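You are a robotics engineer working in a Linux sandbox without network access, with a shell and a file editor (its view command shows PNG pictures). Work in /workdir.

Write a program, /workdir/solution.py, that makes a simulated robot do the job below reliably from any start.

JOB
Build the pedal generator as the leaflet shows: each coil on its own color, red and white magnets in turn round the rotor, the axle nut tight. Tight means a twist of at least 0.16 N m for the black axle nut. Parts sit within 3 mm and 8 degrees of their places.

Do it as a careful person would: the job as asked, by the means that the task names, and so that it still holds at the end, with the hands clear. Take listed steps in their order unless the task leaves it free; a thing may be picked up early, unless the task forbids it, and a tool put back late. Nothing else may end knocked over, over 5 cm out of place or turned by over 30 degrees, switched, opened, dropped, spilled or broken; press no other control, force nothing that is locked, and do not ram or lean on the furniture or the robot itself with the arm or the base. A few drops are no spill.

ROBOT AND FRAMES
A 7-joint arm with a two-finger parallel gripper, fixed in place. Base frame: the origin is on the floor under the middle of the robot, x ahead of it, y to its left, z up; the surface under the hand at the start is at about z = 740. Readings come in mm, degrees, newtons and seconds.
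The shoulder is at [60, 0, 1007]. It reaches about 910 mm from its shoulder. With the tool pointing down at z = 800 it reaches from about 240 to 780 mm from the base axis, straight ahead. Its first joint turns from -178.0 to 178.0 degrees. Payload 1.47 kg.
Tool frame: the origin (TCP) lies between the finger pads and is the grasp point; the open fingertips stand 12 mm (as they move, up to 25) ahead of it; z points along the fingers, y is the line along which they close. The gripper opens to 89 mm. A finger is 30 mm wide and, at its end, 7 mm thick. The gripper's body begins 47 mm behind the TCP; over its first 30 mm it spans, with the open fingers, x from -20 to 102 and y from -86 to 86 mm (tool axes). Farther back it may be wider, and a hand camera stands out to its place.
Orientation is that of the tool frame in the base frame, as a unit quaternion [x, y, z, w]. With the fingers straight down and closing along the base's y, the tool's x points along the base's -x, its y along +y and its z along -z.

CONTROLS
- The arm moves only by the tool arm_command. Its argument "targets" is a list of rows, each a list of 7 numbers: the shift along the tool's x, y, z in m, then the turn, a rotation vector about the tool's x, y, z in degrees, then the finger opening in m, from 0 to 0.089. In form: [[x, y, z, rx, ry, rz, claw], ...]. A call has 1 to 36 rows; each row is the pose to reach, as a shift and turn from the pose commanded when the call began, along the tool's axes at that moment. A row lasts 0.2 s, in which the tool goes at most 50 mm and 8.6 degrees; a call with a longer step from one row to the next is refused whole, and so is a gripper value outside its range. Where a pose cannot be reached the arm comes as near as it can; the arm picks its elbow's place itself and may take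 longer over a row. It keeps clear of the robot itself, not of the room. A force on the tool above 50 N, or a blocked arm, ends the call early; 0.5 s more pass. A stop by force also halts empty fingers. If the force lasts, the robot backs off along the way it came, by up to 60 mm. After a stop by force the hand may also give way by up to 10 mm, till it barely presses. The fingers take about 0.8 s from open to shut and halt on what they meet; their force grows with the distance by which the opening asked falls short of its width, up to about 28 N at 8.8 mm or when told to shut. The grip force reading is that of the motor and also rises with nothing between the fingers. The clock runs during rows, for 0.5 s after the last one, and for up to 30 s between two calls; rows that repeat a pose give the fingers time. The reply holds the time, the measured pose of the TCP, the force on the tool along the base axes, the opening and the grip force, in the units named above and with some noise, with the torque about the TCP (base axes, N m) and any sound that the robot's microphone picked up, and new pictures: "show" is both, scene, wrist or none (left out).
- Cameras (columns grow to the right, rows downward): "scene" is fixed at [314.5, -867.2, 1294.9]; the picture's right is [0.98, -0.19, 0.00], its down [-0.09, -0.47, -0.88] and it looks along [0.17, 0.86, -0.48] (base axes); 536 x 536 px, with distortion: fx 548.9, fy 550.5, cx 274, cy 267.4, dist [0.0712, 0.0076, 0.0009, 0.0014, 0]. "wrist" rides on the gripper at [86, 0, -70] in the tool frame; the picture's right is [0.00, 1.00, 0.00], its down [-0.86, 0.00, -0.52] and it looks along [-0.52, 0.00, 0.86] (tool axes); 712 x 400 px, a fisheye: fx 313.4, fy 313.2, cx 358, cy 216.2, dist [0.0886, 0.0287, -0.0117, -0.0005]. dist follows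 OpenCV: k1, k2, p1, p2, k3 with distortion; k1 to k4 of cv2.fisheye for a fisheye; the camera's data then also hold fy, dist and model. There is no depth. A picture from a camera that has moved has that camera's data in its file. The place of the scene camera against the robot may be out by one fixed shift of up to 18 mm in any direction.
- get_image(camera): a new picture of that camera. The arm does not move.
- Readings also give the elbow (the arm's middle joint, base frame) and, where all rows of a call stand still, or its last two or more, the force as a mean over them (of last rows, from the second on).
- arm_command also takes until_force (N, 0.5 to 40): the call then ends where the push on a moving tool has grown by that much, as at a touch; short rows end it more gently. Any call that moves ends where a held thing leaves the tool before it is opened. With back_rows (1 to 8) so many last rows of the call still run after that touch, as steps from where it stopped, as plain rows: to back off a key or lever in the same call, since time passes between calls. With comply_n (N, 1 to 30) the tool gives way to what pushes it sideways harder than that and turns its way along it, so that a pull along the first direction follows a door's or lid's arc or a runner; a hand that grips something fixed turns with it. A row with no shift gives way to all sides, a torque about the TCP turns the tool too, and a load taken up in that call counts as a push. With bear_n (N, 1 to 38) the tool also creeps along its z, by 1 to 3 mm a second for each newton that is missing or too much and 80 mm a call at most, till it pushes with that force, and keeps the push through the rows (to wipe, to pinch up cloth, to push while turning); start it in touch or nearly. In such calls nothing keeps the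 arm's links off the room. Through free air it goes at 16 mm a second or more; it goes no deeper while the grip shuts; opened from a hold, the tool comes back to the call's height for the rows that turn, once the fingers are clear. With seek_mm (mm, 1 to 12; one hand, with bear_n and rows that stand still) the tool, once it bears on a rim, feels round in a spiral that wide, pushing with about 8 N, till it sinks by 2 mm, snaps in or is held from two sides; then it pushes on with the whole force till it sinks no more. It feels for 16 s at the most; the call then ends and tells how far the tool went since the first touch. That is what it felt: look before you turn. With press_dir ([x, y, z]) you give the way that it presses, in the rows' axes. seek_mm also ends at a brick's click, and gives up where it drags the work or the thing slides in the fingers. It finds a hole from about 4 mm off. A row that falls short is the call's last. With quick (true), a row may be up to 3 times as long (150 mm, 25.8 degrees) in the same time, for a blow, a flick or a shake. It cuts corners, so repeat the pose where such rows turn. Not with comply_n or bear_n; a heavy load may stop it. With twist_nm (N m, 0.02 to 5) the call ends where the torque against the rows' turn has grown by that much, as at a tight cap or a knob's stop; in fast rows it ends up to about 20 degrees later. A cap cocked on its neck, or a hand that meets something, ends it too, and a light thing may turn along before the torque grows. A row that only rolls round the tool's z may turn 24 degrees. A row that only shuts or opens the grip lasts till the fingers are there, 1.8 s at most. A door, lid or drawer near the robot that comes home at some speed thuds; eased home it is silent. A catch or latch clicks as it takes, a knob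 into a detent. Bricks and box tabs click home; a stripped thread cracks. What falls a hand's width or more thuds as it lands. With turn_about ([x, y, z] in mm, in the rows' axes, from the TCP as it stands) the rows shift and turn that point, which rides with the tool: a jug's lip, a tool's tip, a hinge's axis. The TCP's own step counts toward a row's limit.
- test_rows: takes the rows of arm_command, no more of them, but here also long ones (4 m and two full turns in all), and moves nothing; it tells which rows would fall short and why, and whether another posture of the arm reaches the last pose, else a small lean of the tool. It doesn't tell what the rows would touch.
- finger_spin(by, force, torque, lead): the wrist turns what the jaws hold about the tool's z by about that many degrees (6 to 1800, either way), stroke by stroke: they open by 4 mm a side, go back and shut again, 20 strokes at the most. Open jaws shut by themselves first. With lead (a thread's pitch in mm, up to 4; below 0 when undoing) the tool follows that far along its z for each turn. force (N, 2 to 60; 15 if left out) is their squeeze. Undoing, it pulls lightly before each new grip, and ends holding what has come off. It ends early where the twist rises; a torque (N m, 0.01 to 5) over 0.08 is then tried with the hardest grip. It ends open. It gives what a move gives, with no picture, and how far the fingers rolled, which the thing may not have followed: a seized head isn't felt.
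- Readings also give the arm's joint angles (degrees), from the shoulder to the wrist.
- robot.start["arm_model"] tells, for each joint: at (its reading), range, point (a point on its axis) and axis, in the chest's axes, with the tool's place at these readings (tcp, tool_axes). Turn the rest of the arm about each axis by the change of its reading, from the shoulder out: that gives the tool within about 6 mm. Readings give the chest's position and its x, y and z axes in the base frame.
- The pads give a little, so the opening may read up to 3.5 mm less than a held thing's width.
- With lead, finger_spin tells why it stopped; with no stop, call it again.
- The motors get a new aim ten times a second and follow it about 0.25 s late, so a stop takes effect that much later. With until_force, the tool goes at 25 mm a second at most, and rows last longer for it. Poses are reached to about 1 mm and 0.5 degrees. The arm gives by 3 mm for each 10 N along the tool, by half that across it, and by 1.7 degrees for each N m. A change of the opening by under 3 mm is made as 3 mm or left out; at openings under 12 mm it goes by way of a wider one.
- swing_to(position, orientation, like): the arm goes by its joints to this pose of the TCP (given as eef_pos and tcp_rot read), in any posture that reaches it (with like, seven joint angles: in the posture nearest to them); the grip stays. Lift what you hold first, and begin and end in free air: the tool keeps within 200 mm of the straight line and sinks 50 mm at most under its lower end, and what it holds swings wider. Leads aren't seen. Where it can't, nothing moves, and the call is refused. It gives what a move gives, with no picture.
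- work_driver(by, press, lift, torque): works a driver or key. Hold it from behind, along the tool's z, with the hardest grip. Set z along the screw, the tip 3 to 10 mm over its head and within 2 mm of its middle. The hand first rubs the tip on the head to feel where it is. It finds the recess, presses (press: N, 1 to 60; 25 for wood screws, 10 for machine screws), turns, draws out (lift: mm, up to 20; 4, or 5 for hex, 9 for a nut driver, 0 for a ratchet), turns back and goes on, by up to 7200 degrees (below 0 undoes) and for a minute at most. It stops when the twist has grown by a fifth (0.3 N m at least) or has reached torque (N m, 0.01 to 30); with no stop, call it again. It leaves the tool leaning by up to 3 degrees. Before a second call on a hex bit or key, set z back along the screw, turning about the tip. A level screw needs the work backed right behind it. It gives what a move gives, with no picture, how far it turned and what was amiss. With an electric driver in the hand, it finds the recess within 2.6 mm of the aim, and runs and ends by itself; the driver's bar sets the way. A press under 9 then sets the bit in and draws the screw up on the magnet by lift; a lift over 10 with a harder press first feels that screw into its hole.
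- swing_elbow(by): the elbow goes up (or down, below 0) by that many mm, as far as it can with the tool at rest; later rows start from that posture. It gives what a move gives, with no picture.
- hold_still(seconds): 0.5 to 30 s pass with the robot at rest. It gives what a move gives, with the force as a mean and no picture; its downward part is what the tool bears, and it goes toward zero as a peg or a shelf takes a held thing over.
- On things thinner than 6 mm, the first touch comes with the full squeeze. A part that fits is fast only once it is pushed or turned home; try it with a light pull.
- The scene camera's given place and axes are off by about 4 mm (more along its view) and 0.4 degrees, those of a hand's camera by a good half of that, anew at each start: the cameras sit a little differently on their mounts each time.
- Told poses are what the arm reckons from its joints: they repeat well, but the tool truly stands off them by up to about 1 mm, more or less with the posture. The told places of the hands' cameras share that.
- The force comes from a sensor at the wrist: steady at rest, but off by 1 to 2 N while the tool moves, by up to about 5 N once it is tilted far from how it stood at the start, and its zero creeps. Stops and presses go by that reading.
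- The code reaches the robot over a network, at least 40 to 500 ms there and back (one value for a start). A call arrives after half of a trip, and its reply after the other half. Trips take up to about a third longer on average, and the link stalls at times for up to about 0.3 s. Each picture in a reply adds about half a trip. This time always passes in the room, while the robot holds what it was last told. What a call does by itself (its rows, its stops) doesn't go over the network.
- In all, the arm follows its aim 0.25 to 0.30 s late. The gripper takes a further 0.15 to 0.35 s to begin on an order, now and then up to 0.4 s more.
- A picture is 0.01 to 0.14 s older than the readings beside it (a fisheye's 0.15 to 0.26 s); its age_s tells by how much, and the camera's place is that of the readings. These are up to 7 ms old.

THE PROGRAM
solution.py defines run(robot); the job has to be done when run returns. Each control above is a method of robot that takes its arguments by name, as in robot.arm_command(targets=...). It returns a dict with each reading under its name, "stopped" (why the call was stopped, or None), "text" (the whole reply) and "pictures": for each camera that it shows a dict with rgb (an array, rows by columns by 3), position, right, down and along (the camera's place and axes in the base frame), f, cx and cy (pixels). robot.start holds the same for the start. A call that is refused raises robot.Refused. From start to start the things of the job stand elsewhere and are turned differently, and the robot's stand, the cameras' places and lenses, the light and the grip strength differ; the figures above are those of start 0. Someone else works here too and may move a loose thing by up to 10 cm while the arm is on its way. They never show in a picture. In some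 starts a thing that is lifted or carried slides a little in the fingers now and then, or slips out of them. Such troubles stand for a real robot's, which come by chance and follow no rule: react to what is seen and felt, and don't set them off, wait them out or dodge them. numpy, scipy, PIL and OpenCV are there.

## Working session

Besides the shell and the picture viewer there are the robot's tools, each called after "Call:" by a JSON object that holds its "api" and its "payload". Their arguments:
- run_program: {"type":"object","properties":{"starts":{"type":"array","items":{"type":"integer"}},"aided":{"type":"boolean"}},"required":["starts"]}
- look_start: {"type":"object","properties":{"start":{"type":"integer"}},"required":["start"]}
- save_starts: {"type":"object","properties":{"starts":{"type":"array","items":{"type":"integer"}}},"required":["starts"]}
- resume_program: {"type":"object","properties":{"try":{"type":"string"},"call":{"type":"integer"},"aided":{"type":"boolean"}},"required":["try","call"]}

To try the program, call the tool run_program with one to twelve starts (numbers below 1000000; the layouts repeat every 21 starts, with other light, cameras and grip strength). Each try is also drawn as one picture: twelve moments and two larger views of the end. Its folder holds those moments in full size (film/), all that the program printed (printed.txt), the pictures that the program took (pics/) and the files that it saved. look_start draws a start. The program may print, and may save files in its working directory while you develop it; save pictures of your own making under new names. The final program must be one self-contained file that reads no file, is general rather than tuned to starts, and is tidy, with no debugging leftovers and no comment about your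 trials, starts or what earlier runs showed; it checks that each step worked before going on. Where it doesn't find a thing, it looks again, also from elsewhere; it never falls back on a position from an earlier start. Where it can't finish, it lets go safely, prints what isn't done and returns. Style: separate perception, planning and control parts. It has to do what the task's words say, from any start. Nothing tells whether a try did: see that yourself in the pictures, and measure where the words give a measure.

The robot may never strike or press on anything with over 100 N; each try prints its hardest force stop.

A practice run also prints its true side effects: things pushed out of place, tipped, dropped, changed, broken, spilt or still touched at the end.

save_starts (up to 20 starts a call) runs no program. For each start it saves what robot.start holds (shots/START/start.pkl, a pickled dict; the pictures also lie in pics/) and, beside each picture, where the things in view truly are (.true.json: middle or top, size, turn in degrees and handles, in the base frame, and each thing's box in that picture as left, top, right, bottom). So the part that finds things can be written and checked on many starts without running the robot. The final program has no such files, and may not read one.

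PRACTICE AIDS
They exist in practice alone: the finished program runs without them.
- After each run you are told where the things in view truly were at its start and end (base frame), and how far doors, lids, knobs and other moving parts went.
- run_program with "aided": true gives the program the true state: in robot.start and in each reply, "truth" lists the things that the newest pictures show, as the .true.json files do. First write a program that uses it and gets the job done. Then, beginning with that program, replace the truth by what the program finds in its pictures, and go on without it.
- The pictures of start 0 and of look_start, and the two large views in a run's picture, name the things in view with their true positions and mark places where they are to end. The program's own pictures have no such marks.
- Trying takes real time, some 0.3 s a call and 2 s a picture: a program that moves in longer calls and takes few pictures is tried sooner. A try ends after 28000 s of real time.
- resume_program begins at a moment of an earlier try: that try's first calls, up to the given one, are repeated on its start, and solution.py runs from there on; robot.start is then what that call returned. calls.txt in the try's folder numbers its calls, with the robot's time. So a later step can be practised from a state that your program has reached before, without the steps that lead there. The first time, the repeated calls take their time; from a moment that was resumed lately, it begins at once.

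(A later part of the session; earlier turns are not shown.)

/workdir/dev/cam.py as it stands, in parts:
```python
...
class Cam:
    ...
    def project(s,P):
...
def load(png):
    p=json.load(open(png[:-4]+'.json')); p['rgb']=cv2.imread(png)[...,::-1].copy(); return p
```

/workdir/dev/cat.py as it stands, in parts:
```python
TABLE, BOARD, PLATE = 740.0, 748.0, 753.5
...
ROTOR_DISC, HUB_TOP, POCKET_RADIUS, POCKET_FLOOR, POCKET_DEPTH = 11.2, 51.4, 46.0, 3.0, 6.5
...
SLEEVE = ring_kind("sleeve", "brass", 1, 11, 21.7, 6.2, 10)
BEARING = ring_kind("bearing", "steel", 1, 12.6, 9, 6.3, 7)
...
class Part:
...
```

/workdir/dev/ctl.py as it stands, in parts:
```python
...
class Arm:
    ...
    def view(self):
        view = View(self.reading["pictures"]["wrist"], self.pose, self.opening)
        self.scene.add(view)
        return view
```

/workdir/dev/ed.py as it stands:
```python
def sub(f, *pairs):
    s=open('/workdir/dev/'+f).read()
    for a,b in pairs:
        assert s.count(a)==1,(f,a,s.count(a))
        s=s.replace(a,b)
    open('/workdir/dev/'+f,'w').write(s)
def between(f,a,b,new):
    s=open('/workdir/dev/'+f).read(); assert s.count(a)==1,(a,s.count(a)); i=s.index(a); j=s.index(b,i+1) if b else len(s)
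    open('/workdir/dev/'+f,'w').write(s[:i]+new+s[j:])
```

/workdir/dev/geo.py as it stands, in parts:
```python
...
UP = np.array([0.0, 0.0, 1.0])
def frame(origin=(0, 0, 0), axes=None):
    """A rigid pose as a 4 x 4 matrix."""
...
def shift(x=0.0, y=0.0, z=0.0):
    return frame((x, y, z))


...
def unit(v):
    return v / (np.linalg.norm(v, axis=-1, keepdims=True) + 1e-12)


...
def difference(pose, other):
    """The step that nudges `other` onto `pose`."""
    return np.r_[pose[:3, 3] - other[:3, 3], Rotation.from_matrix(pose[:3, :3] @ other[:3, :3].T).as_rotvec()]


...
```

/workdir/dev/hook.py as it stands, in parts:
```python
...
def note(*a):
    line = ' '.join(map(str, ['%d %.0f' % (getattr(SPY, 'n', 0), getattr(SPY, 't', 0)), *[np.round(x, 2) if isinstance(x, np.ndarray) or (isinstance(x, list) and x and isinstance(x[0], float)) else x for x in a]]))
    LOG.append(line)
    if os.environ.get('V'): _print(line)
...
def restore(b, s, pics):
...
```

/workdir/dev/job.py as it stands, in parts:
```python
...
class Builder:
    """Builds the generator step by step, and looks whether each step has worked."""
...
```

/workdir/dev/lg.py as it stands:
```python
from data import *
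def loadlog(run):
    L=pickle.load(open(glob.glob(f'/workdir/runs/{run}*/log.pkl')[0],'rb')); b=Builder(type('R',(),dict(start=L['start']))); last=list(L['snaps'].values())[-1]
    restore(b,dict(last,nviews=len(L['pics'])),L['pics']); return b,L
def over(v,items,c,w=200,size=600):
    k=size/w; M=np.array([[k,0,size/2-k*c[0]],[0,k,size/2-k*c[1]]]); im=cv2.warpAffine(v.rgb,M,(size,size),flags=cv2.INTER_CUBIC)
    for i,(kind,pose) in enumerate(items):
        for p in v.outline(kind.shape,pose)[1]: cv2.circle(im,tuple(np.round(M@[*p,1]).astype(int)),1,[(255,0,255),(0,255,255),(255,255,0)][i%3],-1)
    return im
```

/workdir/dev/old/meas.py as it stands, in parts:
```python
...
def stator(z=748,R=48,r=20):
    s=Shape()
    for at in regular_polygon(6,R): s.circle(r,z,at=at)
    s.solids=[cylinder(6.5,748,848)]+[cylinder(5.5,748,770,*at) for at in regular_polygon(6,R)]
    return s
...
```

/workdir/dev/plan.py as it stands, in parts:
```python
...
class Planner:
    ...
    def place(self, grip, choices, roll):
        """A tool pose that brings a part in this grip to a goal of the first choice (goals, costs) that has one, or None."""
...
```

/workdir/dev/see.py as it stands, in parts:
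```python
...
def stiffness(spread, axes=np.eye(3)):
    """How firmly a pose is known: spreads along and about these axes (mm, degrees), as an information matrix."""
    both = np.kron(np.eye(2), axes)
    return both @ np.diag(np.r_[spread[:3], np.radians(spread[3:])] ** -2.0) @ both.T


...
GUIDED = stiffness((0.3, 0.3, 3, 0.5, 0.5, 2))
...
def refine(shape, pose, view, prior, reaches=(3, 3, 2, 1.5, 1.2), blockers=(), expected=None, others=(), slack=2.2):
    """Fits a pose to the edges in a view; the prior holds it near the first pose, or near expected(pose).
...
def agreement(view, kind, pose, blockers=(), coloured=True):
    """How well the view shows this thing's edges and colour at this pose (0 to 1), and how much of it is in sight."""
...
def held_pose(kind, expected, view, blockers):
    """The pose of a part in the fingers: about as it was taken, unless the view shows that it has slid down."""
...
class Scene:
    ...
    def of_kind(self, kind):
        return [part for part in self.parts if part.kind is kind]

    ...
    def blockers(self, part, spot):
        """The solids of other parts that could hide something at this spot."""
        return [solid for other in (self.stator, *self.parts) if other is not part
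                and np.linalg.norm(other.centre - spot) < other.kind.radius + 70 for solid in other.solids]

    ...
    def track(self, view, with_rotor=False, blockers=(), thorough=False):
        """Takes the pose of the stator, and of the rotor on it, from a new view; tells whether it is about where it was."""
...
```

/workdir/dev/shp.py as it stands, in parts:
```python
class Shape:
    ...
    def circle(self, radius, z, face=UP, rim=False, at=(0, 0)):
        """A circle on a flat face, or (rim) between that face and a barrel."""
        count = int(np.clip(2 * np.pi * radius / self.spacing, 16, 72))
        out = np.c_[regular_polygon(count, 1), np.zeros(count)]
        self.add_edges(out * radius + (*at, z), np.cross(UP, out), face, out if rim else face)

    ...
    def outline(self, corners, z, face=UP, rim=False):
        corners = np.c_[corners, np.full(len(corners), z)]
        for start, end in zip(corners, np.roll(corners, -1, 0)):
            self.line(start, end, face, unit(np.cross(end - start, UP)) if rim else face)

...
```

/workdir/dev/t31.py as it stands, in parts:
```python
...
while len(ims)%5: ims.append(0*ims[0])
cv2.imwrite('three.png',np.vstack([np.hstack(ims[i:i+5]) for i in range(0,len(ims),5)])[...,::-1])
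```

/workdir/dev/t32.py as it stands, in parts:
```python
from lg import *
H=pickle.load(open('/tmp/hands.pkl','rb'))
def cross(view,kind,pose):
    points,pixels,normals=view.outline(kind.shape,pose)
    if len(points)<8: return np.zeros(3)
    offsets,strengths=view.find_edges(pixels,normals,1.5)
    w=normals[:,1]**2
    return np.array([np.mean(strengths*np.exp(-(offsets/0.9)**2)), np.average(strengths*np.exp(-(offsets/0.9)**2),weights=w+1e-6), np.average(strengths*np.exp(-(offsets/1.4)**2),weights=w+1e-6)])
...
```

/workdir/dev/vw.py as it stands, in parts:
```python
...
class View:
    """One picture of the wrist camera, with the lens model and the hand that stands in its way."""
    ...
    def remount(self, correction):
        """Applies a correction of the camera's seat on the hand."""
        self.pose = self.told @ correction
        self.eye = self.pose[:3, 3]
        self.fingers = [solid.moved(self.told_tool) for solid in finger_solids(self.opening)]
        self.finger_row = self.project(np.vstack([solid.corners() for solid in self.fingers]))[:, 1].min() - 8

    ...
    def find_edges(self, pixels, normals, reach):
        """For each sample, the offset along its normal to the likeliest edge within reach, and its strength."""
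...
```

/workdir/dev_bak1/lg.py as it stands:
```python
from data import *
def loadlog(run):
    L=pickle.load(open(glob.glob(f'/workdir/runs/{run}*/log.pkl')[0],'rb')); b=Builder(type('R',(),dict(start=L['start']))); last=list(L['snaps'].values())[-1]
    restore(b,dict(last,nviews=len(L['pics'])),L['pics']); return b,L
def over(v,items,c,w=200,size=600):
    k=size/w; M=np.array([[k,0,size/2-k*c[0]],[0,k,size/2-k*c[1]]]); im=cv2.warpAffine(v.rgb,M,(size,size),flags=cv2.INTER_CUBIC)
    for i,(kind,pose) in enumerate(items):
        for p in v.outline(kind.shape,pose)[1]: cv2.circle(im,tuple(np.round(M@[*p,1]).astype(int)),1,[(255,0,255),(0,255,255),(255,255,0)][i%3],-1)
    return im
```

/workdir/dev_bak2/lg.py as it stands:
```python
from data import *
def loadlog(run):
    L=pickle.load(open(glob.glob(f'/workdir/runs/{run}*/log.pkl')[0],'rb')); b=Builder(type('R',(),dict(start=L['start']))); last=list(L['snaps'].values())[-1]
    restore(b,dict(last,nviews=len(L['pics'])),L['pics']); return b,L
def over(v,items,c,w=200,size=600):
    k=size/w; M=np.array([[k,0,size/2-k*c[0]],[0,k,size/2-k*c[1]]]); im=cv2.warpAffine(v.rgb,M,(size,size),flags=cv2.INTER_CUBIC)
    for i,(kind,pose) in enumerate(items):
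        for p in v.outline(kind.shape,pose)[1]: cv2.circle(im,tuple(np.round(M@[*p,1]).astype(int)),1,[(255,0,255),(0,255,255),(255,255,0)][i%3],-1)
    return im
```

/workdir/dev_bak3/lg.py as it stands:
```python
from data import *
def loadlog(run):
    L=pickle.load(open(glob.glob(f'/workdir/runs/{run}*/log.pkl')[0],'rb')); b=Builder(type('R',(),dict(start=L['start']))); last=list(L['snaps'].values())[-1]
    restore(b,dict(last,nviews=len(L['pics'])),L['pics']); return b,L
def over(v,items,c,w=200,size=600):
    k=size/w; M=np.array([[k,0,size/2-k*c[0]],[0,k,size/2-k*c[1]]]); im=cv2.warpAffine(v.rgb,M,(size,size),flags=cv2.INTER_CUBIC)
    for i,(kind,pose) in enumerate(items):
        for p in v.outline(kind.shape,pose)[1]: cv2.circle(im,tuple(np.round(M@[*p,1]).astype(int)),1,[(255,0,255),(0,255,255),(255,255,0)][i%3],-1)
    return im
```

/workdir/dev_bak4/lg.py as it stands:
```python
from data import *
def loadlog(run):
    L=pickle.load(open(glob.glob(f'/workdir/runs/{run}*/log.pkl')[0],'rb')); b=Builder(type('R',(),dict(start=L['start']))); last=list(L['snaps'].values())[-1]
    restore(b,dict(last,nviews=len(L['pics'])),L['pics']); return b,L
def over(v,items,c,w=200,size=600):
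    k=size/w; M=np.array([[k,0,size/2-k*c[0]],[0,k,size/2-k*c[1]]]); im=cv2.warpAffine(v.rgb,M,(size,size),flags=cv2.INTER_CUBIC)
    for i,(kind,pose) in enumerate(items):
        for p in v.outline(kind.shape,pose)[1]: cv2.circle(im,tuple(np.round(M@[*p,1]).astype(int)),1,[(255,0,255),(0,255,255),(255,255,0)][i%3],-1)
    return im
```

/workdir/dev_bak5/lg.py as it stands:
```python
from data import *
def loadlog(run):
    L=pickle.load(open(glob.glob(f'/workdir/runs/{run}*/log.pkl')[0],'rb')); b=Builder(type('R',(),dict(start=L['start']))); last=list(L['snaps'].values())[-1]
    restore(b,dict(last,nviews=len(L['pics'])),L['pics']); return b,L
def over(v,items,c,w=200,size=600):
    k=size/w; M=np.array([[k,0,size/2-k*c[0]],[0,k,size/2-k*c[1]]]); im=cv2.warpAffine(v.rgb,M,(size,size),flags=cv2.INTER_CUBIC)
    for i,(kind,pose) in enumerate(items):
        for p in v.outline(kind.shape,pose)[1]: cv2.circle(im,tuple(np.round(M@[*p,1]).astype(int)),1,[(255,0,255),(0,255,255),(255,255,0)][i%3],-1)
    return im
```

```bash
cd /workdir/dev; python3 - <<'E'
from ed import *
between('see.py','def held_pose(','def camera_correction','''def held_pose(kind, expected, view, blockers, proof):
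    """The pose of a part in the fingers: about as it was taken, unless another pose fits the view better by `proof`."""
    def fit(pose):
        """How well the edges fit that run from finger to finger; those along the fingers look alike in all poses."""
        _, pixels, normals = view.outline(kind.shape, pose, blockers)
        if len(pixels) < 8:
            return 0.0
        offsets, strengths = view.find_edges(pixels, normals, 1.5)
        return np.average(strengths * np.exp(-(offsets / 1.4) ** 2), weights=normals[:, 1] ** 2 + 1e-6)

    closing = view.told_tool[:3, 1]
    down = unit(closing * closing[2] - UP)
    axes, reaches = np.c_[np.cross(closing, down), closing, down], (5, 4, 3, 2, 1.5, 1.2)
    firm = refine(kind.shape, expected, view, stiffness((0.8, 1, 0.6, 0.5, 1.5, 1.5), axes), reaches, blockers)
    loose = stiffness((0.8, 1, 5, 0.5, 6, 1.5), axes)
    pose = max((refine(kind.shape, frame(way * down) @ expected, view, loose, reaches, blockers) for way in (0, 2.5, 5, 7.5)), key=fit)
    gain, slide = fit(pose) - fit(firm), difference(pose, expected)[:3] @ down
    note("    slide %.1f tilt %.1f gain %.2f" % (slide, np.degrees(difference(pose, expected)[3:] @ closing), gain))
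    return pose if gain > proof or (gain > 0.08 and slide > 3.6) else firm


''')
E
cat > t34.py <<'E'
from lg import *
H=pickle.load(open('/tmp/hands.pkl','rb')); ims=[]
for h in H:
    if (h['run'],h['k']) in [('72',30),('72',32),('72',38),('78',29),('78',31),('78',35),('78',38),('45',28),('45',115),('80',97),('45',95),('45',84)]:
        v=View(*h['pic']); v.remount(h['corr']); kind=KINDS[h['name']]; c=v.project(Part(kind,h['before']).centre)
        a=over(v,[],c,160,260); b=over(v,[(kind,held_pose(kind,h['before'],v,(),9)),(kind,held_pose(kind,h['before'],v,(),0))],c,160,260)
        cv2.putText(a,'%s %d'%(h['run'],h['k']),(2,14),0,0.5,(255,255,0),1); ims.append(np.vstack([a,b]))
while len(ims)%6: ims.append(0*ims[0])
cv2.imwrite('three.png',cv2.convertScaleAbs(np.vstack([np.hstack(ims[i:i+6]) for i in range(0,len(ims),6)])[...,::-1],alpha=1.6))
E
python3 t34.py; grep -A34 "== 5" ../runs/043_start78/notes.txt | cut -c1-150
```

```text
63 136 == 5
63 136 green coil
65 141 refit green coil [ 0.19 -0.7  -0.  ] tilt 0>0 score 0.60 1.00
67 145   at pick [ 0.21 -0.   -0.17  0.06  0.32 -0.25] [-19.1  20.9  27.8 127.4 -16.5  35.3 -49.3]
68 146   grip 29.6 28.0 [-0.2  0.1  0.3] [-0.02 -0.01  0.01] straight True
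69 149     slide 0.3 tilt 1.0 gain 0.01
69 149   in hand [-0.78 -0.12  0.15  0.02  0.69  0.  ] 0.33 1.00
69 149   stator [0.22 1.27 0.12] 0.72 0.96 1
72 153 STOP: stopped in row 1: the force on the tool changed by as much as was asked; the commanded pose now lies on the row's line, as far along as t
72 153   down True [-0.17 -0.39 16.46 -0.05 -0.11 -0.11] [-1.4 -0.1  1.1] [ 0.01 -0.1  -0.02]
73 155     slide -1.0 tilt -2.5 gain -0.01
73 155   in hand [-0.38 -0.14 -0.48 -0.02 -0.68  0.01] 0.26 1.00
73 155   stator [-0.52 -0.36 -0.05] 0.72 0.96 1
74 156   stator [0.31 0.19 0.01] 0.43 0.74 1
76 159 STOP: stopped in row 2: the force on the tool changed by as much as was asked; the commanded pose now lies on the row's line, as far along as t
76 159   down True [-1.01 -0.32  3.33 -0.05 -0.13 -0.11] [-3.7 -1.1  1.4] [-0.05 -0.34 -0.08]
77 161     slide -0.7 tilt -0.7 gain -0.01
77 161   in hand [ 0.1  -0.03 -0.02  0.01 -0.29  0.01] 0.29 1.00
77 161   stator [-0.29  0.05 -0.06] 0.74 0.96 1
78 163   stator [ 0.27 -0.11  0.01] 0.43 0.75 1
80 166   down True [ 0.08 -0.28 15.35 -0.19 -0.2  -0.11] [ 0.  -0.3 -0.7] [0.04 0.01 0.  ]
81 168     slide -1.1 tilt -1.9 gain -0.02
81 168   in hand [-0.17  0.25 -0.05 -0.02  0.34 -0.01] 0.30 1.00
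81 168   stator [-0.01 -0.11  0.04] 0.75 0.97 1
82 170   stator [-0.05  0.03 -0.02] 0.48 0.75 1
84 172   down True [-0.11 -0.18 15.3  -0.13 -0.42 -0.11] [-2.1  0.2  0.7] [-0.01 -0.16 -0.02]
85 174     slide -1.5 tilt -2.4 gain -0.00
85 174   in hand [-0.15 -0.18 -0.11  0.    0.14  0.  ] 0.24 1.00
85 174   stator [-0.31  0.14 -0.02] 0.71 0.96 1
86 176   stator [ 0.47 -0.08  0.02] 0.39 0.75 1
88 179   down True [-0.75 -0.26  7.41 -0.02 -0.2  -0.23] [-2.1 -0.2  0. ] [-0.07 -0.03 -0.02]
89 182     slide -1.5 tilt -2.5 gain 0.02
89 182   in hand [ 0.22  0.16 -0.08  0.05 -0.89  0.01] 0.28 1.00
91 186 STOP: stopped in row 5: the force on the tool changed by as much as was asked; the commanded pose now lies on the row's line, as far along as t
91 186   set down True [ 0.7  -0.46  1.39]
```

View /workdir/dev/three.png

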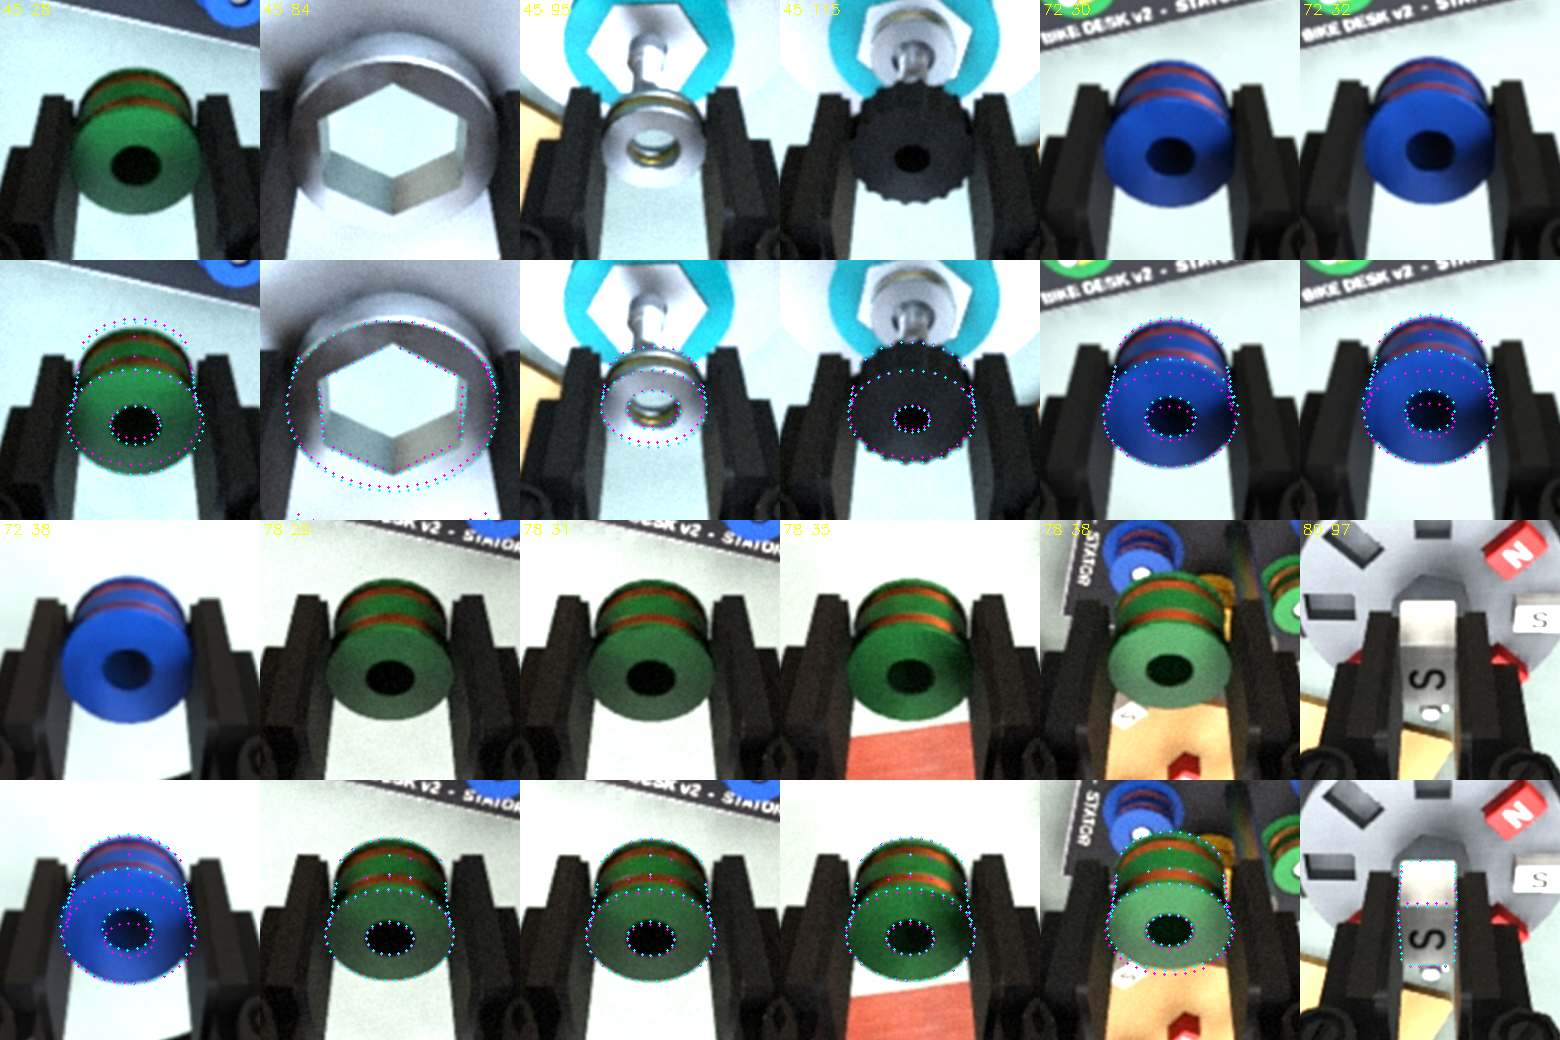

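```bash
cd /workdir/dev; grep -h "seated" ../runs/043*/notes.txt >/dev/null; for f in ../runs/043*/notes.txt; do awk '/== /{s=$4} /seated/{printf "%s:%s ", s, $(NF-1)} END{print ""}' $f; done; cat > t35.py <<'E'
from lg import *
ims=[]; D=[]
for f in sorted(glob.glob('/workdir/runs/043*/log.pkl')):
    L=pickle.load(open(f,'rb')); s=L['snaps']['19']; b=Builder(type('R',(),dict(start=L['start']))); restore(b,s,L['pics']); sc=b.scene
    be=sc.of_kind(BEARING)[0]; sc.parts.remove(be); n0=L['snaps']['18']['nviews']
    hv=[k for k,name,*_ in L['hands'] if name=='bearing']
    for tag,k in [('pulley',n0-1)]+[('after',k) for k in range(hv[-1]+1,s['nviews'])][:2]:
        v=sc.views[k]; sc.track(v); place=sc.stator.pose@shift(z=PLATE-TABLE+SLEEVE.height+HUB_TOP); bl=sc.blockers(None,place[:3,3])
        pose=refine(BEARING.shape,place,v,GUIDED,blockers=bl); a=agreement(v,BEARING,pose,bl); e=agreement(v,BEARING,pose,bl,False)
        D.append((tag,v.raw,sc.correction,place,[(x.pose,x.half,x.round) for x in bl]))
        c=v.project(Part(BEARING,place).centre); im=over(v,[],c,80,200); o=im.copy(); M=200/80
        for p in v.outline(BEARING.shape,pose,bl)[1]: cv2.circle(o,tuple(np.round((p-c)*M+100).astype(int)),1,(255,0,255),-1)
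        cv2.putText(im,'%s %.2f %.2f'%(tag[0],a[0],e[0]),(2,14),0,0.5,(255,0,0),1); ims.append(np.vstack([im,o]))
pickle.dump(D,open('/tmp/bear.pkl','wb'))
while len(ims)%9: ims.append(0*ims[0])
cv2.imwrite('three.png',np.vstack([np.hstack(ims[i:i+9]) for i in range(0,len(ims),9)])[...,::-1])
E
python3 t35.py
```

```text
0:0.58 1:0.57 2:0.59 3:0.63 4:0.61 5:0.58 6:0.55 7:0.59 8:0.60 9:0.61 10:0.53 11:0.70 12:0.63 13:0.60 14:0.55 15:0.61 16:0.44 17:0.47 18:0.28 18:0.21 18:0.29 18:0.25 18:0.40 19:0.47 
0:0.63 1:0.67 2:0.59 3:0.64 4:0.65 5:0.52 6:0.62 7:0.70 8:0.61 9:0.74 10:0.70 11:0.83 12:0.66 13:0.76 14:0.62 15:0.83 16:0.54 17:0.71 18:0.46 19:0.42 
0:0.64 1:0.63 2:0.67 3:0.64 4:0.57 5:0.63 6:0.61 7:0.72 8:0.65 9:0.73 10:0.08 10:0.17 10:0.29 10:0.20 10:0.65 11:0.70 12:0.69 13:0.75 14:0.60 15:0.75 16:0.53 17:0.67 18:0.41 19:0.52 
0:0.62 1:0.59 2:0.53 3:0.56 4:0.54 5:0.65 6:0.58 7:0.62 8:0.64 9:0.66 10:0.56 11:0.74 12:0.61 13:0.67 14:0.59 15:0.72 16:0.49 17:0.64 18:0.35 19:0.48 
0:0.53 1:0.56 2:0.59 3:0.63 4:0.54 5:0.60 6:0.56 7:0.58 8:0.53 9:0.66 10:0.52 11:0.59 12:0.54 13:0.65 14:0.57 15:0.58 16:0.38 17:0.50 18:0.32 18:0.38 18:0.31 18:0.39 19:0.47 
0:0.56 1:0.61 2:0.60 3:0.59 4:0.62 5:0.53 6:0.55 7:0.64 8:0.61 9:0.69 10:0.63 11:0.58 12:0.59 13:0.70 14:0.64 15:0.68 16:0.54 17:0.61 18:0.46 19:0.49 
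0:0.59 1:0.59 2:0.67 3:0.66 4:0.56 5:0.59 6:0.56 7:0.67 8:0.61 9:0.69 10:0.62 11:0.69 12:0.59 13:0.64 14:0.64 15:0.66 16:0.45 17:0.61 18:0.34 19:0.52 
0:0.63 1:0.62 2:0.69 3:0.61 4:0.58 5:0.58 6:0.58 7:0.66 8:0.62 9:0.77 10:0.66 11:0.71 12:0.14 12:0.17 12:0.22 12:0.29 12:0.14 12:0.13 12:0.25 12:0.27 12:0.57 13:0.74 14:0.59 15:0.71 16:0.48 17:0.50 18:0.33 19:0.48 
```

View /workdir/dev/three.png

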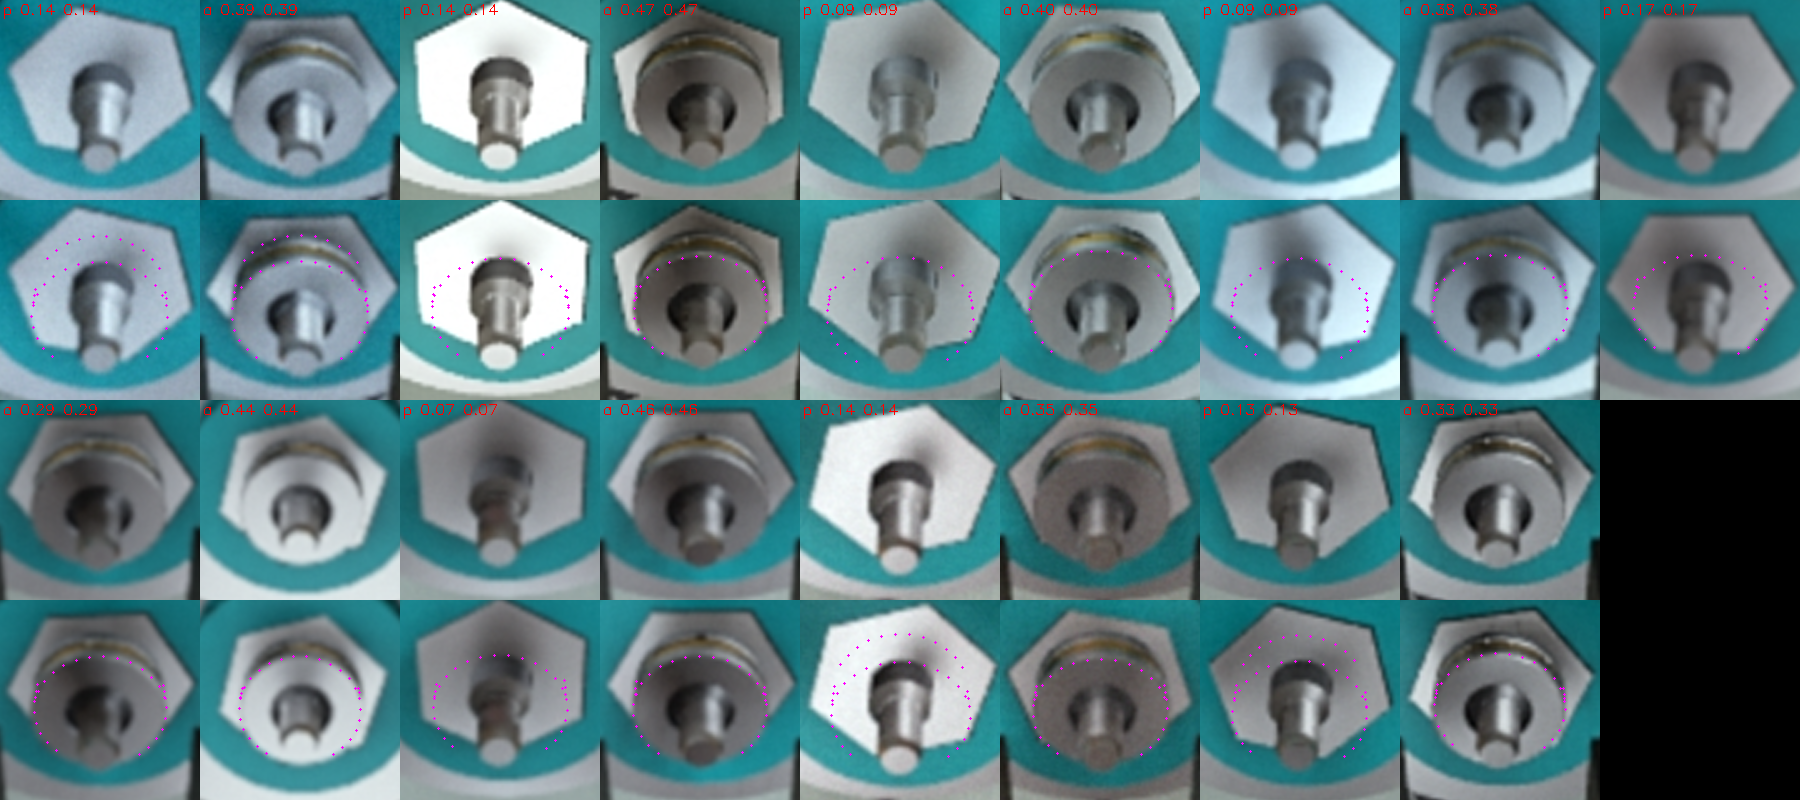

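```bash
cd /workdir; ls; ls dev; cmp solution.py final_042.py && echo same; wc -l solution.py; free -m; df -h /workdir
```

```text
dev
dev_bak1
dev_bak2
dev_bak3
dev_bak4
dev_bak5
dev_bak6
final_042.py
pics
runs
shots
solution.py
start0
arm.py
b1.py
brief.py
cal0.pkl
cam.py
cat.py
ctl.py
data.py
e3.py
ed.py
films.py
films0.png
films1.png
films2.png
fin.py
final.py
geo.py
hook.py
job.py
lg.py
mem.log
mk.sh
nuts.pkl
old
plan.py
r1.py
r10.py
r11.py
r12.py
r13.py
r14.py
r15.py
r16.py
r2.py
r3.py
r4.py
r5.py
r6.py
r7.py
r8.py
r9.py
scene12.pkl
scene22.pkl
scene23.pkl
scene24.pkl
scene25.pkl
scene26.pkl
scene27.pkl
scene29.pkl
scene30.pkl
scene31.pkl
scene32.pkl
scene35.pkl
scene36.pkl
scene37.pkl
scene38.pkl
scene39.pkl
scene40.pkl
scene41.pkl
scene42.pkl
scene7.pkl
see.py
sheet.png
sheet.py
show.py
shp.py
t1.py
t10.py
t11.py
t12.py
t13.py
t14.py
t15.py
t16.py
t17.py
t18.py
t19.py
t2.py
t20.py
t21.py
t22.py
t23.py
t3.py
t30.py
t31.py
t32.py
t33.py
t34.py
t35.py
t4.py
t5.py
t6.py
t7.py
t8.py
t9.py
three.png
v1.py
v2.py
vw.py
same
1938 solution.py
               total        used        free      shared  buff/cache   available
Mem:            3984         360        2603          13        1248        3623
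Swap:              0           0           0
Filesystem      Size  Used Avail Use% Mounted on
/dev/vda        252G  3.5G   78G   5% /
```

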